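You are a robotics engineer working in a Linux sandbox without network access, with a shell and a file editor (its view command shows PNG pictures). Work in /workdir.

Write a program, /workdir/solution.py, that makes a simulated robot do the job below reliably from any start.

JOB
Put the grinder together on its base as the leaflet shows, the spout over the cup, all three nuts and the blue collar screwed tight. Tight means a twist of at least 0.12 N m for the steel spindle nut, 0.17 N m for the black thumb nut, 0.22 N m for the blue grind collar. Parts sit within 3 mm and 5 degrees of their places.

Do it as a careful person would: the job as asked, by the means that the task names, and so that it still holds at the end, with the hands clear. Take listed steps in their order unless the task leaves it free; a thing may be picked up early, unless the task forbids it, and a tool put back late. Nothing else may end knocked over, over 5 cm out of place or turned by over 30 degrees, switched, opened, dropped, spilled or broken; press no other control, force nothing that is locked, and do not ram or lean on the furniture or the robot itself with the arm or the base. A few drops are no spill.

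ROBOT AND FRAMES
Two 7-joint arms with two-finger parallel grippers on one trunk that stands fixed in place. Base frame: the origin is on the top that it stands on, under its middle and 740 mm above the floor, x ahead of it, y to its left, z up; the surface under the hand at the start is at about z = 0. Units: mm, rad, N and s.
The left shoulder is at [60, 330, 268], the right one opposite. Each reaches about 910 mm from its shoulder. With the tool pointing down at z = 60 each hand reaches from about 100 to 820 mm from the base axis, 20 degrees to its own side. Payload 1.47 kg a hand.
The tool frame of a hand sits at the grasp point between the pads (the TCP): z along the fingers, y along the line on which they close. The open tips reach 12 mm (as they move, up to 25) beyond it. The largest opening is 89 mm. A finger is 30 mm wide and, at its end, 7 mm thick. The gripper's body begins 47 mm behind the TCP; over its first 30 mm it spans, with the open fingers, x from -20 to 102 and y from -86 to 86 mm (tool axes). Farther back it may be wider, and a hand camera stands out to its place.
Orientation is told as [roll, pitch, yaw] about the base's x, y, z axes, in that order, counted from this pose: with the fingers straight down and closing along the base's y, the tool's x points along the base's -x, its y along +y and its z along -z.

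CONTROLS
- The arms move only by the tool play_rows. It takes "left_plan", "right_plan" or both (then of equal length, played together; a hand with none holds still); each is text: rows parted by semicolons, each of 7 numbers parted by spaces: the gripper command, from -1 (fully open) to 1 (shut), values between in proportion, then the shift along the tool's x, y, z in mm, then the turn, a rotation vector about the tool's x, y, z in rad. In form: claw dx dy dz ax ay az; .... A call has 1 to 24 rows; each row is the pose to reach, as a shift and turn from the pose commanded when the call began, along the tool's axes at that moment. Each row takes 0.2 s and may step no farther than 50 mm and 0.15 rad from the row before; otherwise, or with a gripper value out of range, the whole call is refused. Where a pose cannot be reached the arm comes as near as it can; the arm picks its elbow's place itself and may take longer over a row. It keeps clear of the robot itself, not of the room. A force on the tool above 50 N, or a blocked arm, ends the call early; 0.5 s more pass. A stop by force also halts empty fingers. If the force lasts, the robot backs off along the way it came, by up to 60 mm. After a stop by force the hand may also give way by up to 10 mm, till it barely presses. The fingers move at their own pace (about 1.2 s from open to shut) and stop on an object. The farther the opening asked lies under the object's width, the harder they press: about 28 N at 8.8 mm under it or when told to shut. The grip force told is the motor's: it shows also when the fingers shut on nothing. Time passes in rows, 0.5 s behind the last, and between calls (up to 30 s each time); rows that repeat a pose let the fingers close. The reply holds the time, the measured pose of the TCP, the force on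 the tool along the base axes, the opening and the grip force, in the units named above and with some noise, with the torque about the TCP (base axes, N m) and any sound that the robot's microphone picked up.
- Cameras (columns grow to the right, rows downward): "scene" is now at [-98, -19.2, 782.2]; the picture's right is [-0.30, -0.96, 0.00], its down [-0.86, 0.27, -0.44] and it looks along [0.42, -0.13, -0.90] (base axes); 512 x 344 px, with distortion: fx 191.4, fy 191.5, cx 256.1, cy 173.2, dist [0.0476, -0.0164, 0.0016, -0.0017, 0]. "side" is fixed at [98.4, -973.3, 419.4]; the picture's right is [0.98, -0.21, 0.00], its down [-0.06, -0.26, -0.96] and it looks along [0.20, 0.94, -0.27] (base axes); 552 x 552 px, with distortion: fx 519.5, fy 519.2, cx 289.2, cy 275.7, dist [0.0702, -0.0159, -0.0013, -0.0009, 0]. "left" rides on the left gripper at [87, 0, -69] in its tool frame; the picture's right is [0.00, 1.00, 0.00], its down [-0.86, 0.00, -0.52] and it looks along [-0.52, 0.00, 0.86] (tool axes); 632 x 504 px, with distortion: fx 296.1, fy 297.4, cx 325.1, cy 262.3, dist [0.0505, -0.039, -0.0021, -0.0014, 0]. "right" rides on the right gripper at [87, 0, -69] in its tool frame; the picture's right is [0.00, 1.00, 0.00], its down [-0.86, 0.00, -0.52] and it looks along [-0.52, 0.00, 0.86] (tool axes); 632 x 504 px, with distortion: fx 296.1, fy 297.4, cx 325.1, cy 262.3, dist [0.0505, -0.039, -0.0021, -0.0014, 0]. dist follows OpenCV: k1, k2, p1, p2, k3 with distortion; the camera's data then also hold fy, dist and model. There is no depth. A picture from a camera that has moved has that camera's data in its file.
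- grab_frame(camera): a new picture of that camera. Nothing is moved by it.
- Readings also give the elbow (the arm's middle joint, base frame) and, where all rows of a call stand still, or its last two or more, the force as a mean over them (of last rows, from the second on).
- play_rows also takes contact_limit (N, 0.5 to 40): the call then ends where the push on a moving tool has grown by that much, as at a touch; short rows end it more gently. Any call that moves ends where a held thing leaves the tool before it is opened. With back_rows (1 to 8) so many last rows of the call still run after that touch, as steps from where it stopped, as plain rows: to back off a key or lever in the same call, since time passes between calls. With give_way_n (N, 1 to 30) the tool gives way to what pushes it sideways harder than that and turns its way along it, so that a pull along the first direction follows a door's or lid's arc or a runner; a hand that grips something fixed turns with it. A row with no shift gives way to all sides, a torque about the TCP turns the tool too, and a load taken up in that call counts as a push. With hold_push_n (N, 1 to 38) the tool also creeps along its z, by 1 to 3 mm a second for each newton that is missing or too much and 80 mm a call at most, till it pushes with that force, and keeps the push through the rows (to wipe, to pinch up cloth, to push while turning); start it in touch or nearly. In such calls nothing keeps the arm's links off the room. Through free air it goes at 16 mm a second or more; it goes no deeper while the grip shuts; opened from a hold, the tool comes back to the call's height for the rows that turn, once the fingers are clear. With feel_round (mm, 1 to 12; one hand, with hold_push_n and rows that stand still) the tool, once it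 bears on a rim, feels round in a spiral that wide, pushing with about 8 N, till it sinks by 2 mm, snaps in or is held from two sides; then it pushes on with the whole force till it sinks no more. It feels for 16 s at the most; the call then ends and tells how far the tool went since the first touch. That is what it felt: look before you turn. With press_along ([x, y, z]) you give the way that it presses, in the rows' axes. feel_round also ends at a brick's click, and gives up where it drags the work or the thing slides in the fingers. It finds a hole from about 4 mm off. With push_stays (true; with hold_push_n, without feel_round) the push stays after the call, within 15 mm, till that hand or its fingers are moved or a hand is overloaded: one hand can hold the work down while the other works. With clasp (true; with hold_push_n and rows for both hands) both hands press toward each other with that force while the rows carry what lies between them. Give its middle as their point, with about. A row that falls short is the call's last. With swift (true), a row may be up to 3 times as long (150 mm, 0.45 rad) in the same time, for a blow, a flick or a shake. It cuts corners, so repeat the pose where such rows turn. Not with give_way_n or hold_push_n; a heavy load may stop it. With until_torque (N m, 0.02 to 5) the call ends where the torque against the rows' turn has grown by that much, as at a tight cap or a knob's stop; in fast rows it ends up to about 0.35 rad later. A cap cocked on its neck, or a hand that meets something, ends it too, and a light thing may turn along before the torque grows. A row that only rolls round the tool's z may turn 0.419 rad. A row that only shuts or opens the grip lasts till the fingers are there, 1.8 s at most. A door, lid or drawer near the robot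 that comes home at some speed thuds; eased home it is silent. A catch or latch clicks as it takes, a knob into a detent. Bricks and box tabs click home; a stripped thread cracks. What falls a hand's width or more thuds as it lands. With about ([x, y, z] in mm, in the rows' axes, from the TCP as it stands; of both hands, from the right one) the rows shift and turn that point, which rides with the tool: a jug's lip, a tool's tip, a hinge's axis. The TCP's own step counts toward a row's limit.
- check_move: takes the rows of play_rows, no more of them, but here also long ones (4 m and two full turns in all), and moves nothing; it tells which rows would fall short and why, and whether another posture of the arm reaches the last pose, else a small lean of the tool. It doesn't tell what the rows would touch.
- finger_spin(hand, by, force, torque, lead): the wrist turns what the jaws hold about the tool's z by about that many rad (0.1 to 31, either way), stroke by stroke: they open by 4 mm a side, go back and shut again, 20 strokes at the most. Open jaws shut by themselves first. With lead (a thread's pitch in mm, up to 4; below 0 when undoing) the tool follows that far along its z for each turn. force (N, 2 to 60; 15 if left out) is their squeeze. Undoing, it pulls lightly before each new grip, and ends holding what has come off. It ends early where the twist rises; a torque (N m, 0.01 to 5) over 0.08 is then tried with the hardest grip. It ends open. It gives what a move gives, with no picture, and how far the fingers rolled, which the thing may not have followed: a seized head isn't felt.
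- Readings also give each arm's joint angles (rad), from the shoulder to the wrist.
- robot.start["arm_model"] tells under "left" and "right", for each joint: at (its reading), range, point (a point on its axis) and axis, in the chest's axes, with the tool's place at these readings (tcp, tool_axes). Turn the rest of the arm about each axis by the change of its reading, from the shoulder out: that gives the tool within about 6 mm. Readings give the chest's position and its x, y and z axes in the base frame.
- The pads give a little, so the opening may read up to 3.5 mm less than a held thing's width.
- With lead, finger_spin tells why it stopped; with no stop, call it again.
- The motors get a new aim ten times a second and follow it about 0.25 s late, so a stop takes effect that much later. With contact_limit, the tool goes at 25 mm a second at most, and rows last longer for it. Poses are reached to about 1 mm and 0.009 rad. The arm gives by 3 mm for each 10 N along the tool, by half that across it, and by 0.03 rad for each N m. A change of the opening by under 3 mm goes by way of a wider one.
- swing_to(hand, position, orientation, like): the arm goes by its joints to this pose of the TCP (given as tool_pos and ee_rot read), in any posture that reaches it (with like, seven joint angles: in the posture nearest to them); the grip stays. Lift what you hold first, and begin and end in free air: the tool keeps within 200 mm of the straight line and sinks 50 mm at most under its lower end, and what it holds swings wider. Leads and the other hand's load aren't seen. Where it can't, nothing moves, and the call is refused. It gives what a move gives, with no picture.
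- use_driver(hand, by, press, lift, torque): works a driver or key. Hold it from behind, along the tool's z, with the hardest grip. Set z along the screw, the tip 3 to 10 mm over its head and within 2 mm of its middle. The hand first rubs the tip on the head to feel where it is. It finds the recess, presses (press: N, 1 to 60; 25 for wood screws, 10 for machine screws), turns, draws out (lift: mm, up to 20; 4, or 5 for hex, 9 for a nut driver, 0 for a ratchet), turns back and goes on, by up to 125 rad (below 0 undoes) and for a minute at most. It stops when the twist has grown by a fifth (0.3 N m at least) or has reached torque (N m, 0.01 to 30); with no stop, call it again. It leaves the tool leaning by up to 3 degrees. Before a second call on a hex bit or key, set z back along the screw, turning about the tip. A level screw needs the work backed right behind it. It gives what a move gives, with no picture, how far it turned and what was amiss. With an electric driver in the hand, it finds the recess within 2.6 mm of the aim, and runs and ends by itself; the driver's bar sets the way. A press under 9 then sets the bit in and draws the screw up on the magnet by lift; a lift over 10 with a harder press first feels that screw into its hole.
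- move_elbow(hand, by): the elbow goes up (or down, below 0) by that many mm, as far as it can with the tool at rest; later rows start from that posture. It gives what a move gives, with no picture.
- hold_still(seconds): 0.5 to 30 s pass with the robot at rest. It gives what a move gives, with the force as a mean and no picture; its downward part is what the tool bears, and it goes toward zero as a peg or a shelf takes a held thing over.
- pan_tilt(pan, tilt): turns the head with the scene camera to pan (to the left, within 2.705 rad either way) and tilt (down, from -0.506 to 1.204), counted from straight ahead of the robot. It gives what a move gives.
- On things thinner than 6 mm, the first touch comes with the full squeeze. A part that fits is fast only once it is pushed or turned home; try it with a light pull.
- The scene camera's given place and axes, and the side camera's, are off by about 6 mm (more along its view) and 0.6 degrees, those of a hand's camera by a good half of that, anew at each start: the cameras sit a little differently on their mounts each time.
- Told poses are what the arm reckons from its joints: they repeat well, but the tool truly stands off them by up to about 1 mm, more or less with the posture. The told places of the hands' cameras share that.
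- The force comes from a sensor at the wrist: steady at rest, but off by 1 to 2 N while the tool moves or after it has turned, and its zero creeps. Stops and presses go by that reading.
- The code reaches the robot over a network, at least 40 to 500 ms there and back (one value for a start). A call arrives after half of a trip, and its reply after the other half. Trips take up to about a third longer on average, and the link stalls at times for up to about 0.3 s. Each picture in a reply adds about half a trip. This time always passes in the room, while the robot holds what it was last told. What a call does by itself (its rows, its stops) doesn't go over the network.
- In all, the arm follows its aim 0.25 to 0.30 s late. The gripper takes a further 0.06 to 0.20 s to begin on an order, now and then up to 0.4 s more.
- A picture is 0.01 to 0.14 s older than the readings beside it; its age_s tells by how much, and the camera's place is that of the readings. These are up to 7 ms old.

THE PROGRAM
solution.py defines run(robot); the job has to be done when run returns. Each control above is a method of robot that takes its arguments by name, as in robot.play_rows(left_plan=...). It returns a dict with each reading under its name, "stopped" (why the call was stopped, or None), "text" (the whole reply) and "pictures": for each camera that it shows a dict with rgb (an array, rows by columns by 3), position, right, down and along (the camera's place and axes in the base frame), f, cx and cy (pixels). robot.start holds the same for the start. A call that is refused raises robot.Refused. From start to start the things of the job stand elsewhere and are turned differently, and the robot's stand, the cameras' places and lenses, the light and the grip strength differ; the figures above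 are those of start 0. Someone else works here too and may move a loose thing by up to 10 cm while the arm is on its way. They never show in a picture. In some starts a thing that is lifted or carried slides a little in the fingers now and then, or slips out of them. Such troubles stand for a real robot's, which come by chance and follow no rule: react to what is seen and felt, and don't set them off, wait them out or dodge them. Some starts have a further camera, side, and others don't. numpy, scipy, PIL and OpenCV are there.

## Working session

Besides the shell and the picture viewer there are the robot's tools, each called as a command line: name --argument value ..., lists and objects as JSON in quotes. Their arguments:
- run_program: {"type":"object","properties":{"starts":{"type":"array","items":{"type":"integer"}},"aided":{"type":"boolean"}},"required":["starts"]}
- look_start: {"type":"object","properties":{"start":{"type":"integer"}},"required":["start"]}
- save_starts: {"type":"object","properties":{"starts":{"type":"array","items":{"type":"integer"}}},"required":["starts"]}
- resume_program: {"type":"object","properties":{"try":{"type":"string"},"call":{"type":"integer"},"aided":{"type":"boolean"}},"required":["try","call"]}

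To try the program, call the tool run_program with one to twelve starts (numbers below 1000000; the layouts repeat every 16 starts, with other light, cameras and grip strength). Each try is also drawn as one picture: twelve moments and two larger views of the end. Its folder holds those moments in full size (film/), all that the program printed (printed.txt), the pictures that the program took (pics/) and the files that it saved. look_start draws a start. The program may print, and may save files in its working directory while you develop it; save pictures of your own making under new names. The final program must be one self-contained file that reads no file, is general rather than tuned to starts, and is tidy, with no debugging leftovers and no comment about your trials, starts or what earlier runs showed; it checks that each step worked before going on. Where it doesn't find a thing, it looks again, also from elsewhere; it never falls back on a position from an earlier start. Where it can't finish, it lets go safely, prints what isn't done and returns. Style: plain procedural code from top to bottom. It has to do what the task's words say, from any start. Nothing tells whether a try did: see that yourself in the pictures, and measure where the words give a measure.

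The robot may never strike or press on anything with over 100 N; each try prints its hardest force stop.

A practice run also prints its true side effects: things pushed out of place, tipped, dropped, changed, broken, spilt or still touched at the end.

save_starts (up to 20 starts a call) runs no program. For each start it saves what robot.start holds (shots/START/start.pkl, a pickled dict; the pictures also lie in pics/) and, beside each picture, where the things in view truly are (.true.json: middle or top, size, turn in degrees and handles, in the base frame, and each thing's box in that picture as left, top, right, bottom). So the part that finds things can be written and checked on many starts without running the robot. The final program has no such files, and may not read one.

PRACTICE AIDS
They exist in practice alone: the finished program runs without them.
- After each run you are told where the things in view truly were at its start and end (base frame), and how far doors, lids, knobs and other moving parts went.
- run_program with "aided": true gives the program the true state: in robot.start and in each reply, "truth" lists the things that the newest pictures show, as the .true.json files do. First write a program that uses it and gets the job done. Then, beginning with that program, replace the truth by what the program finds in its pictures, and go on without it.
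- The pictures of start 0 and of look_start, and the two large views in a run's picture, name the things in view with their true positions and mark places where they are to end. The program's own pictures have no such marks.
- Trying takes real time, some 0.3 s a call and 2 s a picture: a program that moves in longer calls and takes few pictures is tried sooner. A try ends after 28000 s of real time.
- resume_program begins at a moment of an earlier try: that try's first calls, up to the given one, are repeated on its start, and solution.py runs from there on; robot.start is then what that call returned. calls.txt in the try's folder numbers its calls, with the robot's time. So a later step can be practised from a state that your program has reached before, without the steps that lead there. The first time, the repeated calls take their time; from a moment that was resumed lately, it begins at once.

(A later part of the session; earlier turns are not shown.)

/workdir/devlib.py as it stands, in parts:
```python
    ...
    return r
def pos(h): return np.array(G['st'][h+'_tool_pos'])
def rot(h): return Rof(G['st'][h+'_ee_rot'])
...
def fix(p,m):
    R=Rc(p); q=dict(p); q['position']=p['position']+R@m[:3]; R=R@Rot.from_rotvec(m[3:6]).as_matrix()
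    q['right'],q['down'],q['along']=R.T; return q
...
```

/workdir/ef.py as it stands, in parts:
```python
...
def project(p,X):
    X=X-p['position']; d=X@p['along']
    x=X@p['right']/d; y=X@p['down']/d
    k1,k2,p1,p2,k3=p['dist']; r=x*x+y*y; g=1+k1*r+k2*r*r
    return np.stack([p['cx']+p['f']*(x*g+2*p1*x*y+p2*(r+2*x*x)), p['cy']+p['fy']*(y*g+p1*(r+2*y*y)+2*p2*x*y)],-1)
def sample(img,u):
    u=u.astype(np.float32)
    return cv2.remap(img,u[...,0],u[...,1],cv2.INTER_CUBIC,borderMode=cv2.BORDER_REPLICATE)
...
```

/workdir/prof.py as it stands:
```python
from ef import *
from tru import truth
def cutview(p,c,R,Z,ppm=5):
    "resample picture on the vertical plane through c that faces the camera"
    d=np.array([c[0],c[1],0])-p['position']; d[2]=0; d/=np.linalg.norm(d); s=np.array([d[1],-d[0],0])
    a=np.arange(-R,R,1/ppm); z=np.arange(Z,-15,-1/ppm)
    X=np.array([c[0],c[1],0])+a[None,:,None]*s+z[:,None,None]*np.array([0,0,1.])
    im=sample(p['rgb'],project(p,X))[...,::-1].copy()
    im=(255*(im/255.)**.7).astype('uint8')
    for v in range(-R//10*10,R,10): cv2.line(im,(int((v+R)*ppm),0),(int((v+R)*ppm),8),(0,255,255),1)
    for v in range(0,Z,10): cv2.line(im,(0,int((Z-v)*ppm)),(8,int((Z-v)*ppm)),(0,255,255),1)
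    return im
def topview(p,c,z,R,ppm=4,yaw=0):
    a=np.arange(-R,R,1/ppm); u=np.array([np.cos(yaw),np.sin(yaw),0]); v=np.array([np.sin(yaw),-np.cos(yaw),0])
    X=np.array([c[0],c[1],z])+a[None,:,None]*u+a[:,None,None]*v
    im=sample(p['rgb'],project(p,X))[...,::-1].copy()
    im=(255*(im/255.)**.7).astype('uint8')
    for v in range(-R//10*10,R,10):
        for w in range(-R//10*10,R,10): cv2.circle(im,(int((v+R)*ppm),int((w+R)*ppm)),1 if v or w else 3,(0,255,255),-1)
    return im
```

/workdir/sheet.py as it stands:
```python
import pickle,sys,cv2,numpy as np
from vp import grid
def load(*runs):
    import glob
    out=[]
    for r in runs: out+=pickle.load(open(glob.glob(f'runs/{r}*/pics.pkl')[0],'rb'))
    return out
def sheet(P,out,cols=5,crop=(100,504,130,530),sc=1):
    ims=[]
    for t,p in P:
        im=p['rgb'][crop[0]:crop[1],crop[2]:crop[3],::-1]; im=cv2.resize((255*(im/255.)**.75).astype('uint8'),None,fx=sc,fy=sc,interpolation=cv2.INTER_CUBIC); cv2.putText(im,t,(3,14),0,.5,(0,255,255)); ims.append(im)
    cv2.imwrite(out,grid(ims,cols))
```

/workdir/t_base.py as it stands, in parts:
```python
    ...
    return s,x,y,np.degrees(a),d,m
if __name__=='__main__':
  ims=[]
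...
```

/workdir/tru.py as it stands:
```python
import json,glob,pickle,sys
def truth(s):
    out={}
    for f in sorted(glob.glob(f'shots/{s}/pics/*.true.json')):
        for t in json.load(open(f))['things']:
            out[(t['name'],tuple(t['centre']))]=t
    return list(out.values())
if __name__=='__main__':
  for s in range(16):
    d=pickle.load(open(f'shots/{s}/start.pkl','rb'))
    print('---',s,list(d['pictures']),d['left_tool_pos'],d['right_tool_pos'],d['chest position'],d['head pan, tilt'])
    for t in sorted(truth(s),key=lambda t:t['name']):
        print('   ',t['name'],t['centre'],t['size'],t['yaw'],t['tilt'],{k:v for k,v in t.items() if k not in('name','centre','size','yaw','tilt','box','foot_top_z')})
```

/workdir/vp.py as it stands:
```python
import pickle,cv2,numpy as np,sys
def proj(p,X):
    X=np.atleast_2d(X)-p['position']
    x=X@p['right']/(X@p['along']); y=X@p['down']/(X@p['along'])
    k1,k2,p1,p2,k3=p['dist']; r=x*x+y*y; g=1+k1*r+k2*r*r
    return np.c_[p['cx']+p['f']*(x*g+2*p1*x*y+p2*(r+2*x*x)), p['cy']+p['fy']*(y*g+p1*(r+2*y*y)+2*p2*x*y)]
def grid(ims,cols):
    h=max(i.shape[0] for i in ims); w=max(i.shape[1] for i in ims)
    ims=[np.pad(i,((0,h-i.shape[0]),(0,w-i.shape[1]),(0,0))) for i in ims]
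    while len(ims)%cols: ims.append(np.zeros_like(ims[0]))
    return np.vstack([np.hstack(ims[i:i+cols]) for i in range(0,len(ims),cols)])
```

View /workdir/v/a.png

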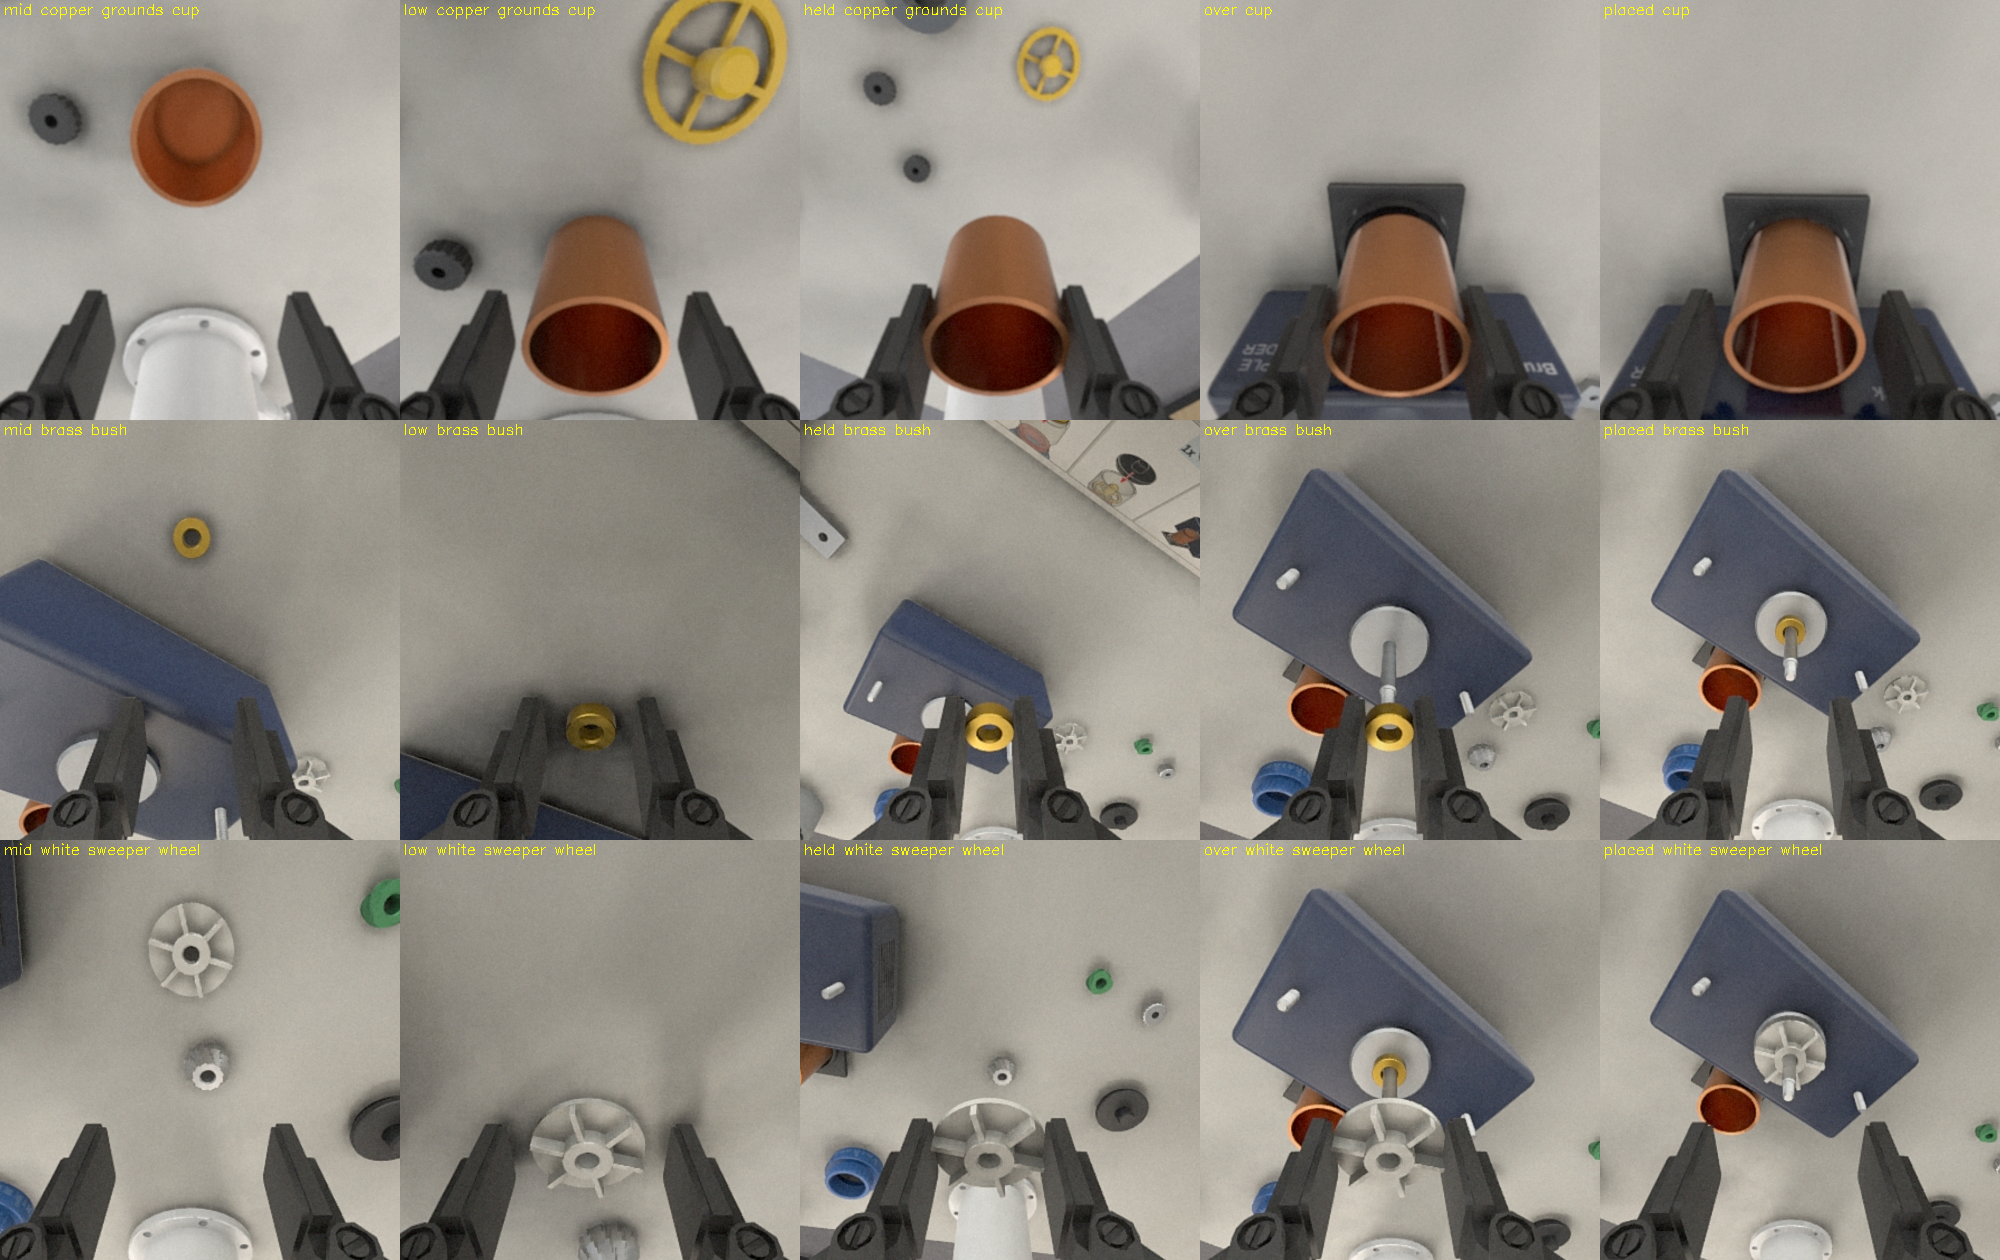

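View /workdir/v/b.png

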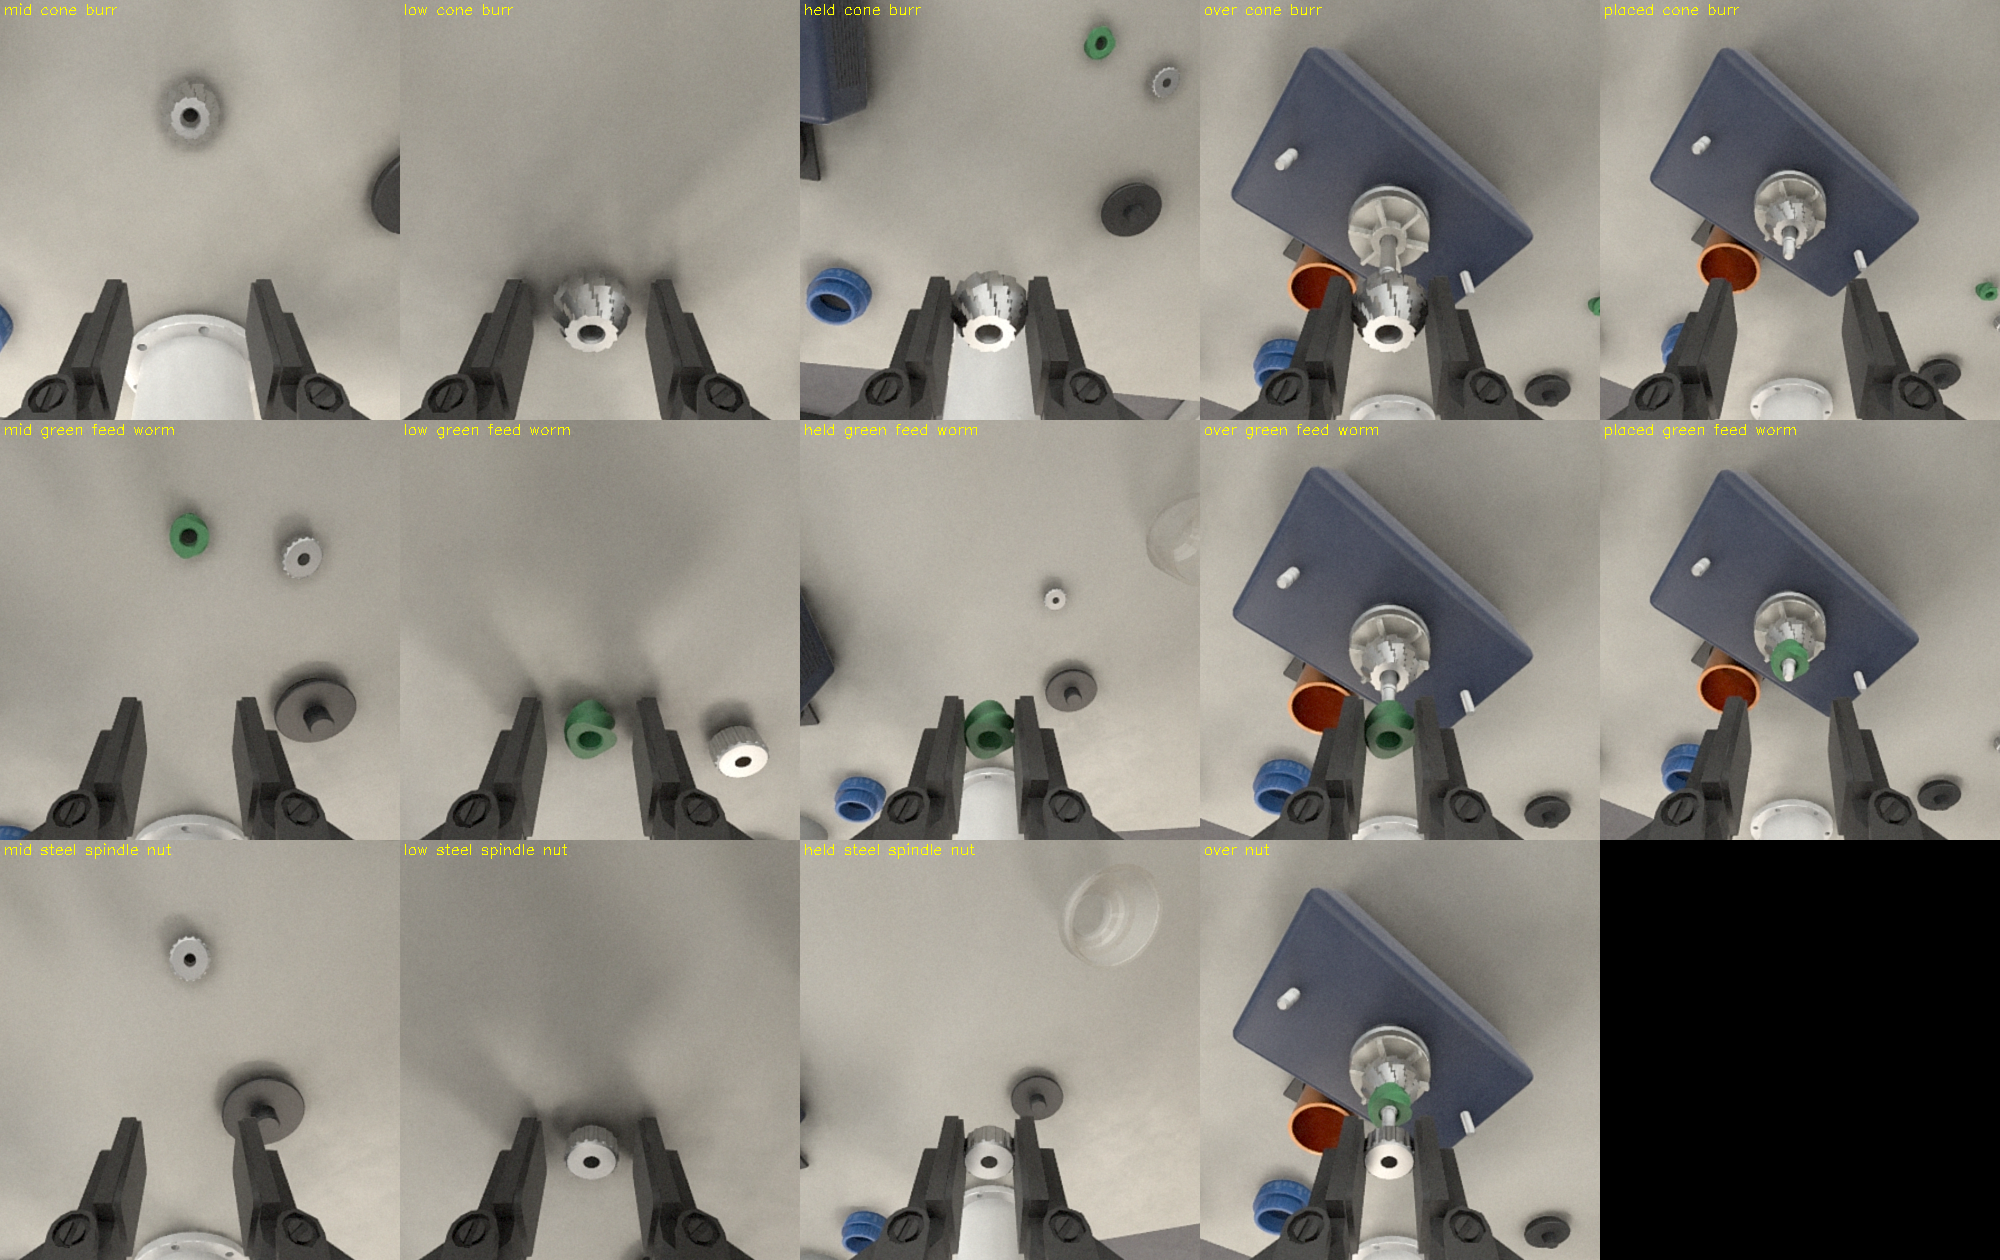

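```bash
cd /workdir; cat > rz.py <<'EOF'
from ef import *
from sheet import *
M={'right':np.array([2.57,-1.55,1.59,-12.71e-3,1.42e-3,5.3e-3]),'left':np.array([-1.04,-0.73,-0.6,2.74e-3,0.77e-3,-7.82e-3])}
T={t['name']:t for t in truth(8)}
P=load('006','008','009','010')
def resp(p,c,r,z,a):
    X=np.stack(np.broadcast_arrays(c[0]+r[None,:,None]*np.cos(a),c[1]+r[None,:,None]*np.sin(a),z[:,None,None]),-1)
    u=project(p,X); t=np.gradient(u,axis=2); t/=np.linalg.norm(t,axis=-1,keepdims=True)+1e-9; n=t[...,::-1]*[1,-1]
    img=p['rgb'].astype('float32'); sh=u.shape
    g=np.linalg.norm(sample(img,(u+.5*n).reshape(-1,sh[2],2))-sample(img,(u-.5*n).reshape(-1,sh[2],2)),axis=-1).reshape(sh[:3])
    return np.sqrt(g).mean(-1)**2
tops={'cup':(58,(26,23.5)),'bush':(8,(10,4.5)),'sweeper':(10,(9.5,4.5)),'cone':(18,(4.5,)),'worm':(12,(4.5,)),'steel':(13,(3.2,10)),'housing':(56,(24.5,29)),'thumb':(15,(3.2,11.5)),'ring':(38,(28.5,)),'collar':(32,(22,)),'seal':(16,(24.5,18)),'hopper':(68,(29,27)),'guard':(4,(25,20)),'lid':(10,(29,))}
if __name__=='__main__':
  ims=[]
  for k,(h,rs) in tops.items():
    full=[n for n in T if k in n and not (k=='hopper' and 'lid' in n)][0]
    get=lambda w:[fix(p,M[p['cam']]) for t,p in P if t.startswith(w) and (t.endswith(full) or t.endswith(' '+k))][0]
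    mid,low=get('mid'),get('low'); c=np.array(low['st'][low['cam']+'_tool_pos'][:2]); a=np.linspace(0,6.28,60)
    for st in (.7,.15):
        c=max((c+[i*st,j*st] for i in range(-5,6) for j in range(-5,6)),key=lambda c:resp(mid,c,np.array(rs,float),np.array([h*1.]),a).sum())
    H=T[full]['size'][2]; R=36
    r=np.arange(0,R,.125); z=np.arange(H+5,-4,-.125); d=low['position'][:2]-c; ph=np.arctan2(d[1],d[0])
    ch=[resp(mid,c,r,z[::2],a).repeat(2,0)[:len(z)],resp(low,c,r,z[::2],ph+np.linspace(-1.2,1.2,30)).repeat(2,0)[:len(z)],resp(low,c,r,z[::2],ph+np.pi+np.linspace(-1.2,1.2,30)).repeat(2,0)[:len(z)]]
    im=np.dstack([255*np.clip(x/np.percentile(x,99.7),0,1) for x in ch]).astype('uint8')
    for i in range(0,R,5):
        for j in range(0,int(H+5),5): cv2.circle(im,(i*8,int((H+5-j)*8)),1 if i%10 or j%10 else 2,(255,255,255),-1)
    cv2.putText(im,k,(3,12),0,.5,(255,255,255)); ims.append((H,im)); print(k,c,T[full]['centre'])
  cv2.imwrite('v/a.png',grid([i for H,i in ims if H>30],5)); cv2.imwrite('v/b.png',grid([i for H,i in ims if H<=30],5))
EOF
python rz.py
```

```text
Traceback (most recent call last):
  File "/workdir/rz.py", line 4, in <module>
    T={t['name']:t for t in truth(8)}
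                            ^^^^^
NameError: name 'truth' is not defined
```

View /workdir/v/a.png

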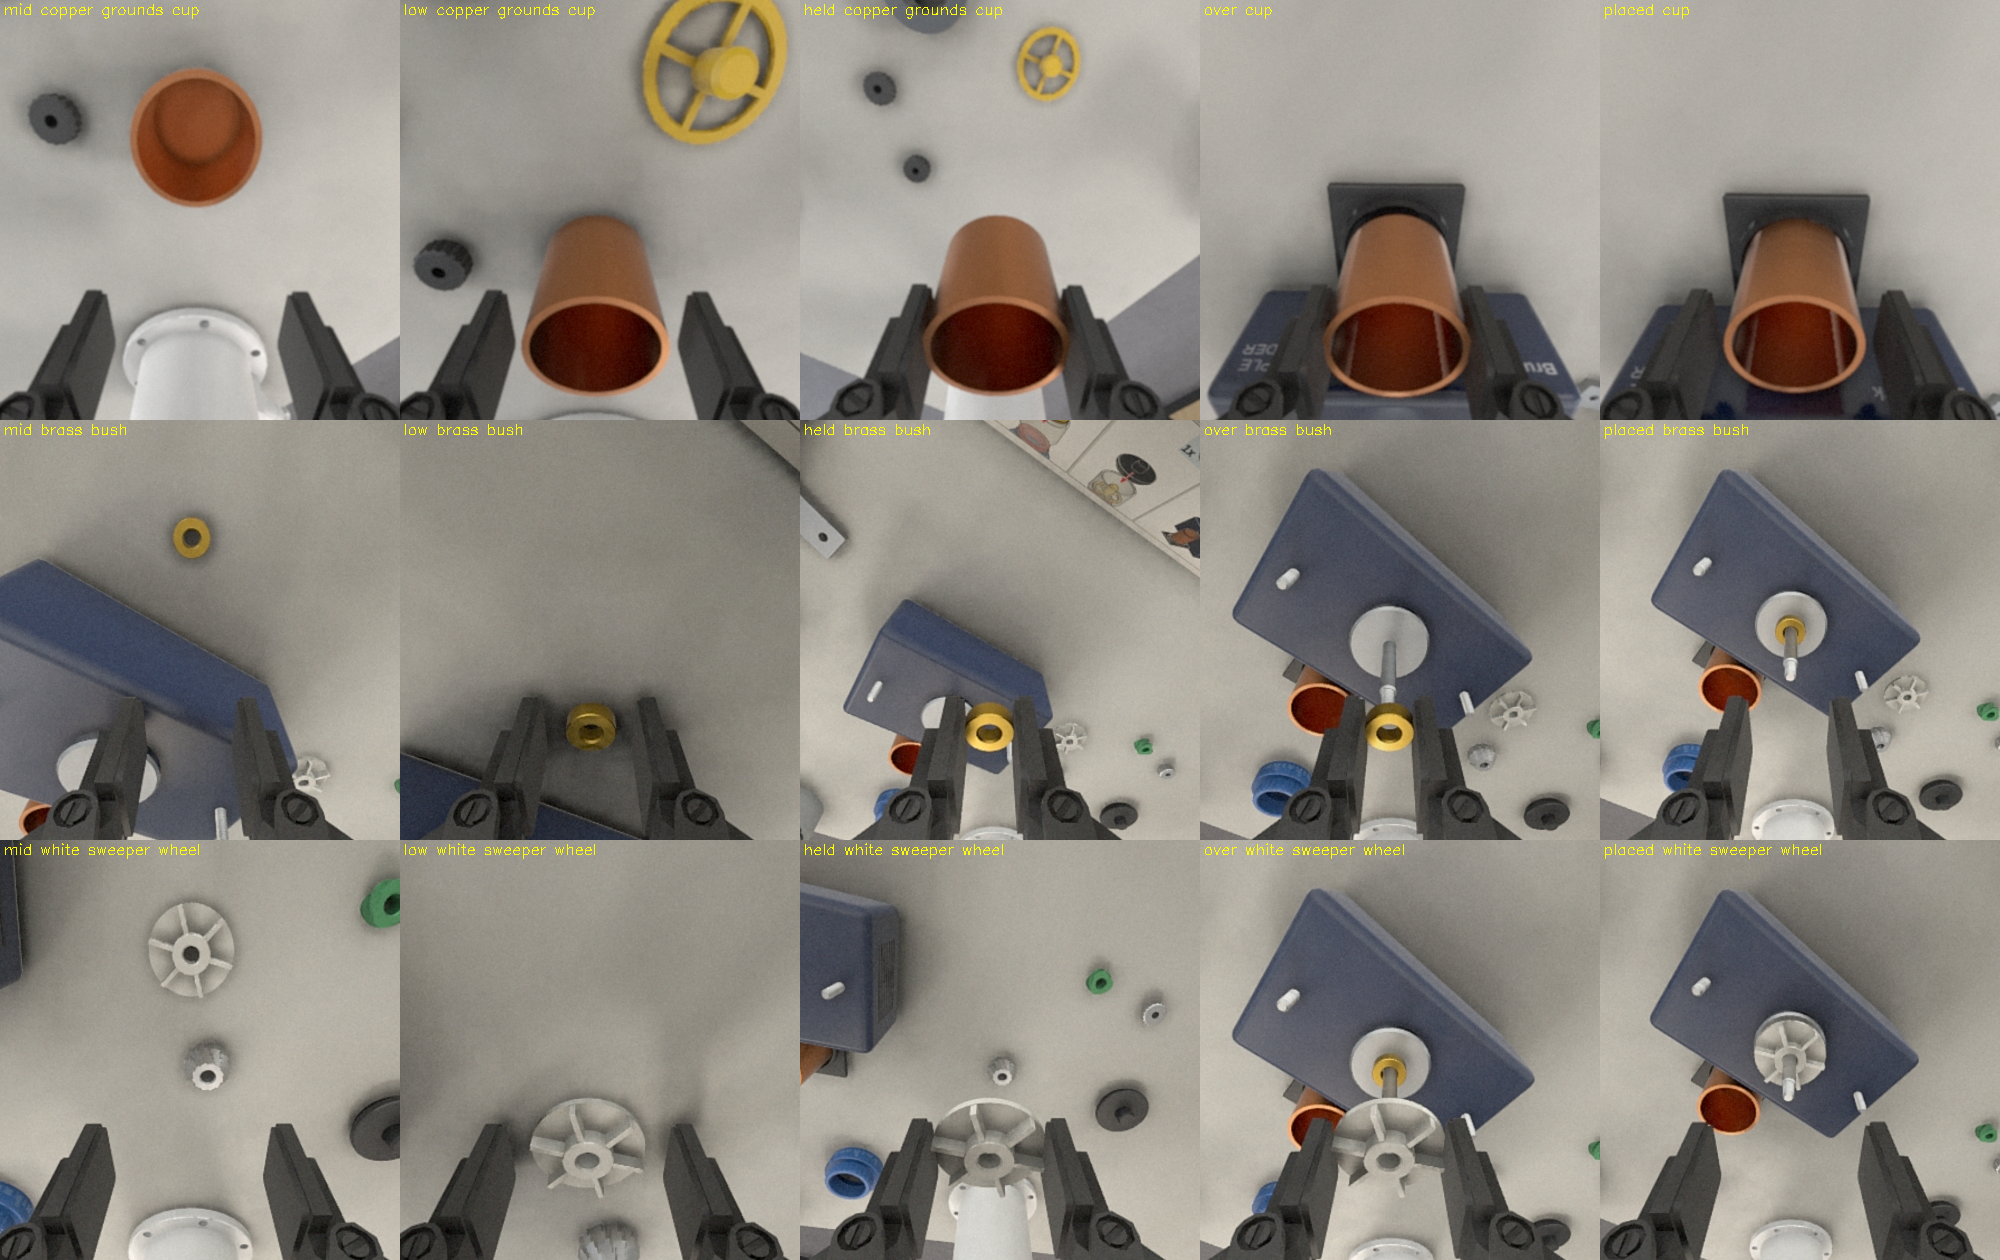

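View /workdir/v/b.png

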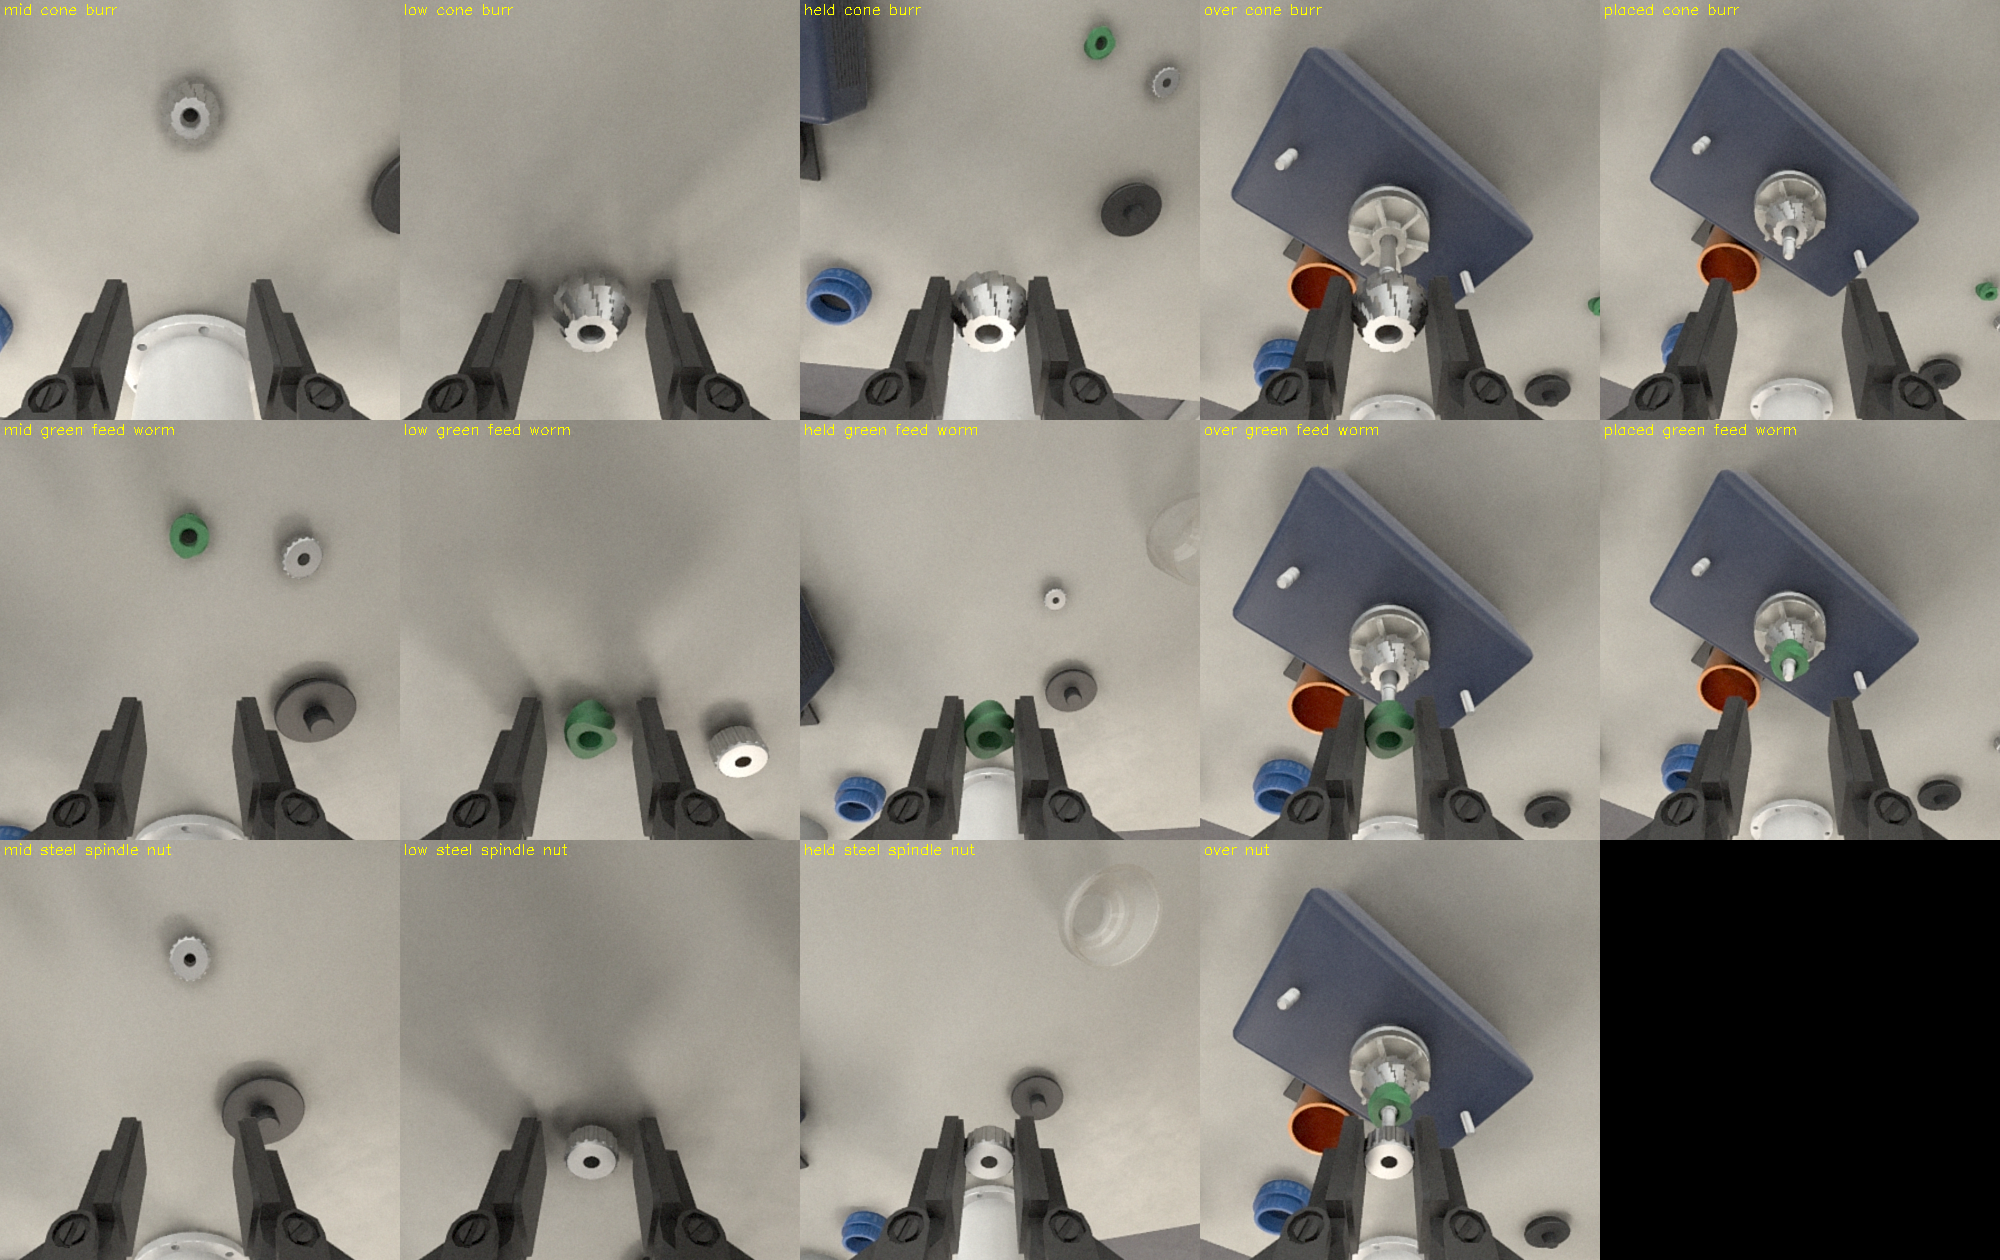

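```bash
cd /workdir; sed -i '2a from tru import truth' rz.py; rm v/a.png v/b.png; python rz.py && python - <<'EOF'
import cv2,numpy as np
a,b=cv2.imread('/workdir/v/a.png'),cv2.imread('/workdir/v/b.png'); cv2.imwrite('/workdir/v/c.png',np.vstack([a,b]))
EOF
```

```text
Traceback (most recent call last):
  File "/workdir/rz.py", line 24, in <module>
    ch=[resp(mid,c,r,z[::2],a).repeat(2,0)[:len(z)],resp(low,c,r,z[::2],ph+np.linspace(-1.2,1.2,30)).repeat(2,0)[:len(z)],resp(low,c,r,z[::2],ph+np.pi+np.linspace(-1.2,1.2,30)).repeat(2,0)[:len(z)]]
        ~~~~^^^^^^^^^^^^^^^^^^
  File "/workdir/rz.py", line 11, in resp
    g=np.linalg.norm(sample(img,(u+.5*n).reshape(-1,sh[2],2))-sample(img,(u-.5*n).reshape(-1,sh[2],2)),axis=-1).reshape(sh[:3])
                     ~~~~~~^^^^^^^^^^^^^^^^^^^^^^^^^^^^^^^^^^
  File "/workdir/ef.py", line 9, in sample
    return cv2.remap(img,u[...,0],u[...,1],cv2.INTER_CUBIC,borderMode=cv2.BORDER_REPLICATE)
           ~~~~~~~~~^^^^^^^^^^^^^^^^^^^^^^^^^^^^^^^^^^^^^^^^^^^^^^^^^^^^^^^^^^^^^^^^^^^^^^^
cv2.error: OpenCV(4.12.0) /io/opencv/modules/imgproc/src/imgwarp.cpp:1713: error: (-215:Assertion failed) dst.cols < SHRT_MAX && dst.rows < SHRT_MAX && src.cols < SHRT_MAX && src.rows < SHRT_MAX in function 'remap'
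```

```bash
cd /workdir; sed -i 's/reshape(-1,sh\[2\],2)/reshape(sh[0],-1,2)/g' rz.py; python rz.py && python - <<'EOF'
import cv2,numpy as np
a,b=cv2.imread('/workdir/v/a.png'),cv2.imread('/workdir/v/b.png'); cv2.imwrite('/workdir/v/c.png',np.vstack([a,b]))
EOF
```

```text
cup [182.2  170.75] [183.0, 170.0, 29.0]
bush [452.45 -84.8 ] [452.0, -83.0, 4.0]
sweeper [ 335.7  -273.25] [336.0, -272.0, 5.0]
cone [ 270.85 -298.3 ] [271.0, -296.0, 9.0]
worm [ 378.25 -363.4 ] [378.0, -362.0, 6.0]
steel [ 361.4  -423.45] [362.0, -422.0, 7.0]
housing [431.05 125.75] [451.0, 119.0, 28.0]
thumb [242.05 214.55] [299.0, 175.0, 8.0]
ring [298.2   95.35] [299.0, 95.0, 19.0]
collar [  89.7 -142. ] [89.0, -141.0, 16.0]
seal [347.  339.6] [348.0, 339.0, 8.0]
hopper [ 410.95 -520.35] [411.0, -518.0, 34.0]
guard [200.45  78.8 ] [201.0, 79.0, 13.0]
lid [ 249.35 -442.3 ] [250.0, -441.0, 13.0]
```

View /workdir/v/c.png

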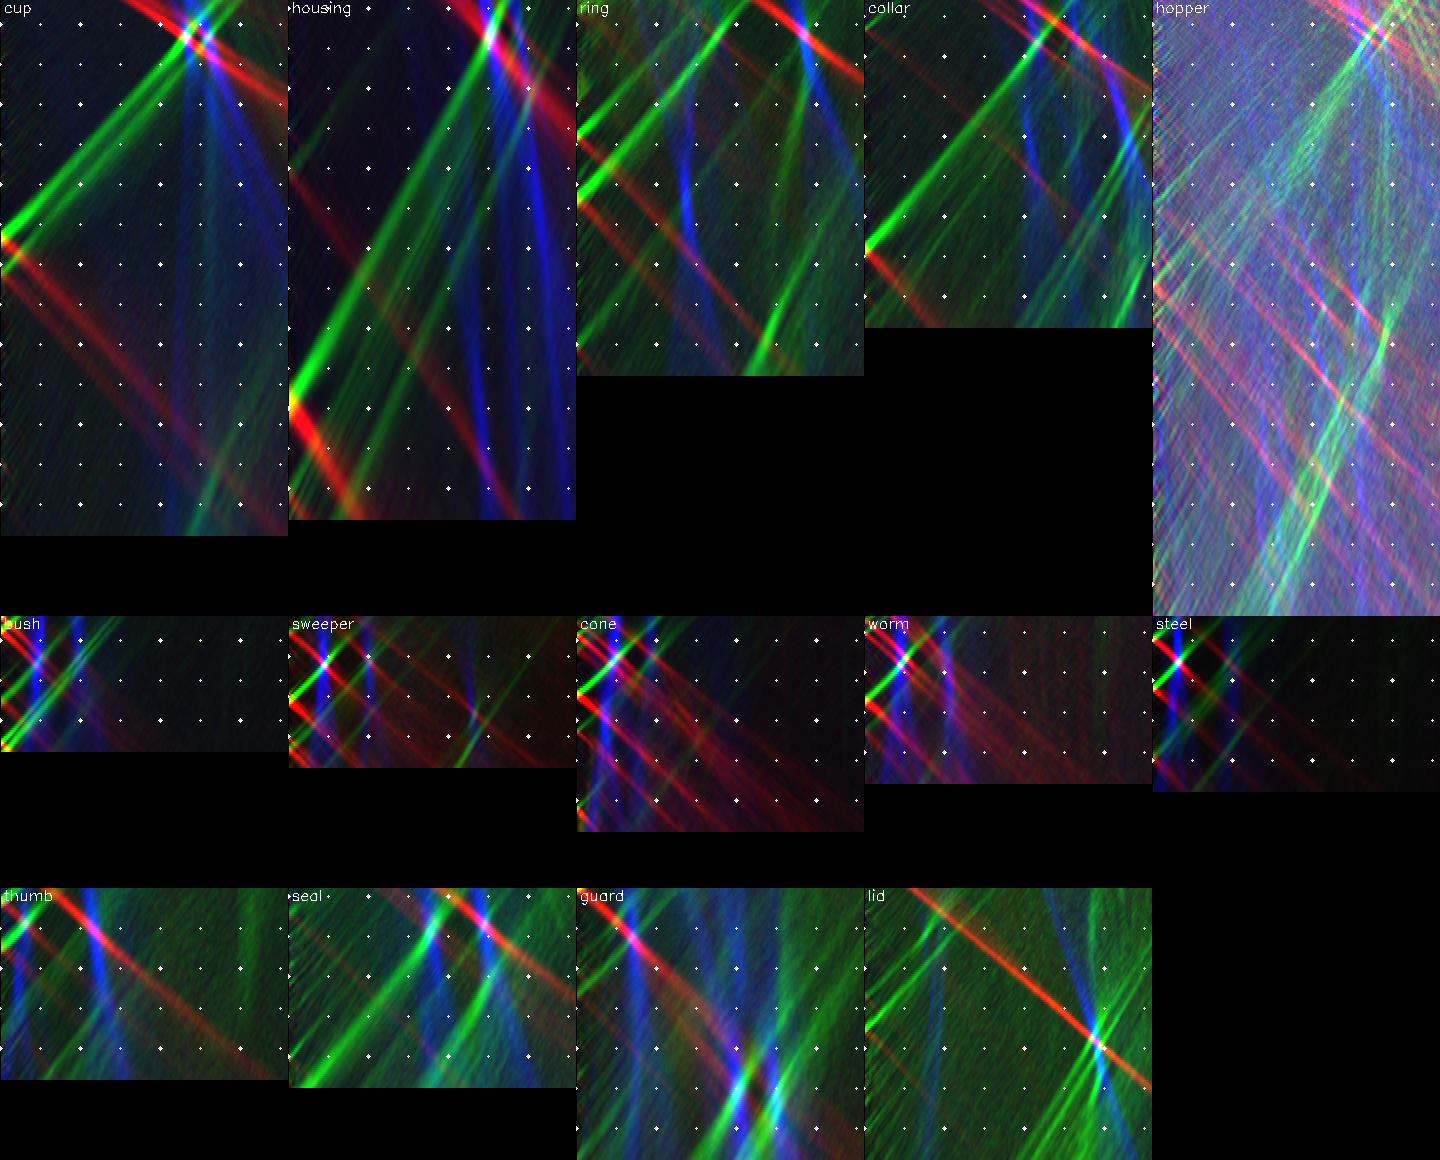

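```bash
cd /workdir; python - <<'EOF'
from rz import *
from prof import cutview
ims=[]
def boost(im): g=im.astype('float32').mean(2); g=cv2.GaussianBlur(g,(0,0),1.2); g=(g-cv2.GaussianBlur(g,(0,0),25))*9+128; return np.dstack([np.clip(g,0,255).astype('uint8')]*3)
for t,p in P:
    if t.endswith('bean hopper') and t[:2] in('hi','mi','lo'):
        q=fix(p,M['right']); u=project(q,np.array([[411,-520,35.]]))[0].astype(int); k={'hi':70,'mi':100,'lo':110}[t[:2]]
        ims.append(boost(cv2.resize(p['rgb'][max(0,u[1]-k):u[1]+k,u[0]-k:u[0]+k],(400,400),interpolation=cv2.INTER_CUBIC)))
    if t=='down hopper':
        ims.append(cutview(p,(351,-101),45,250,4)[:400])
cv2.imwrite('v/a.png',grid(ims,4))
EOF
```

```text
(no output)
```

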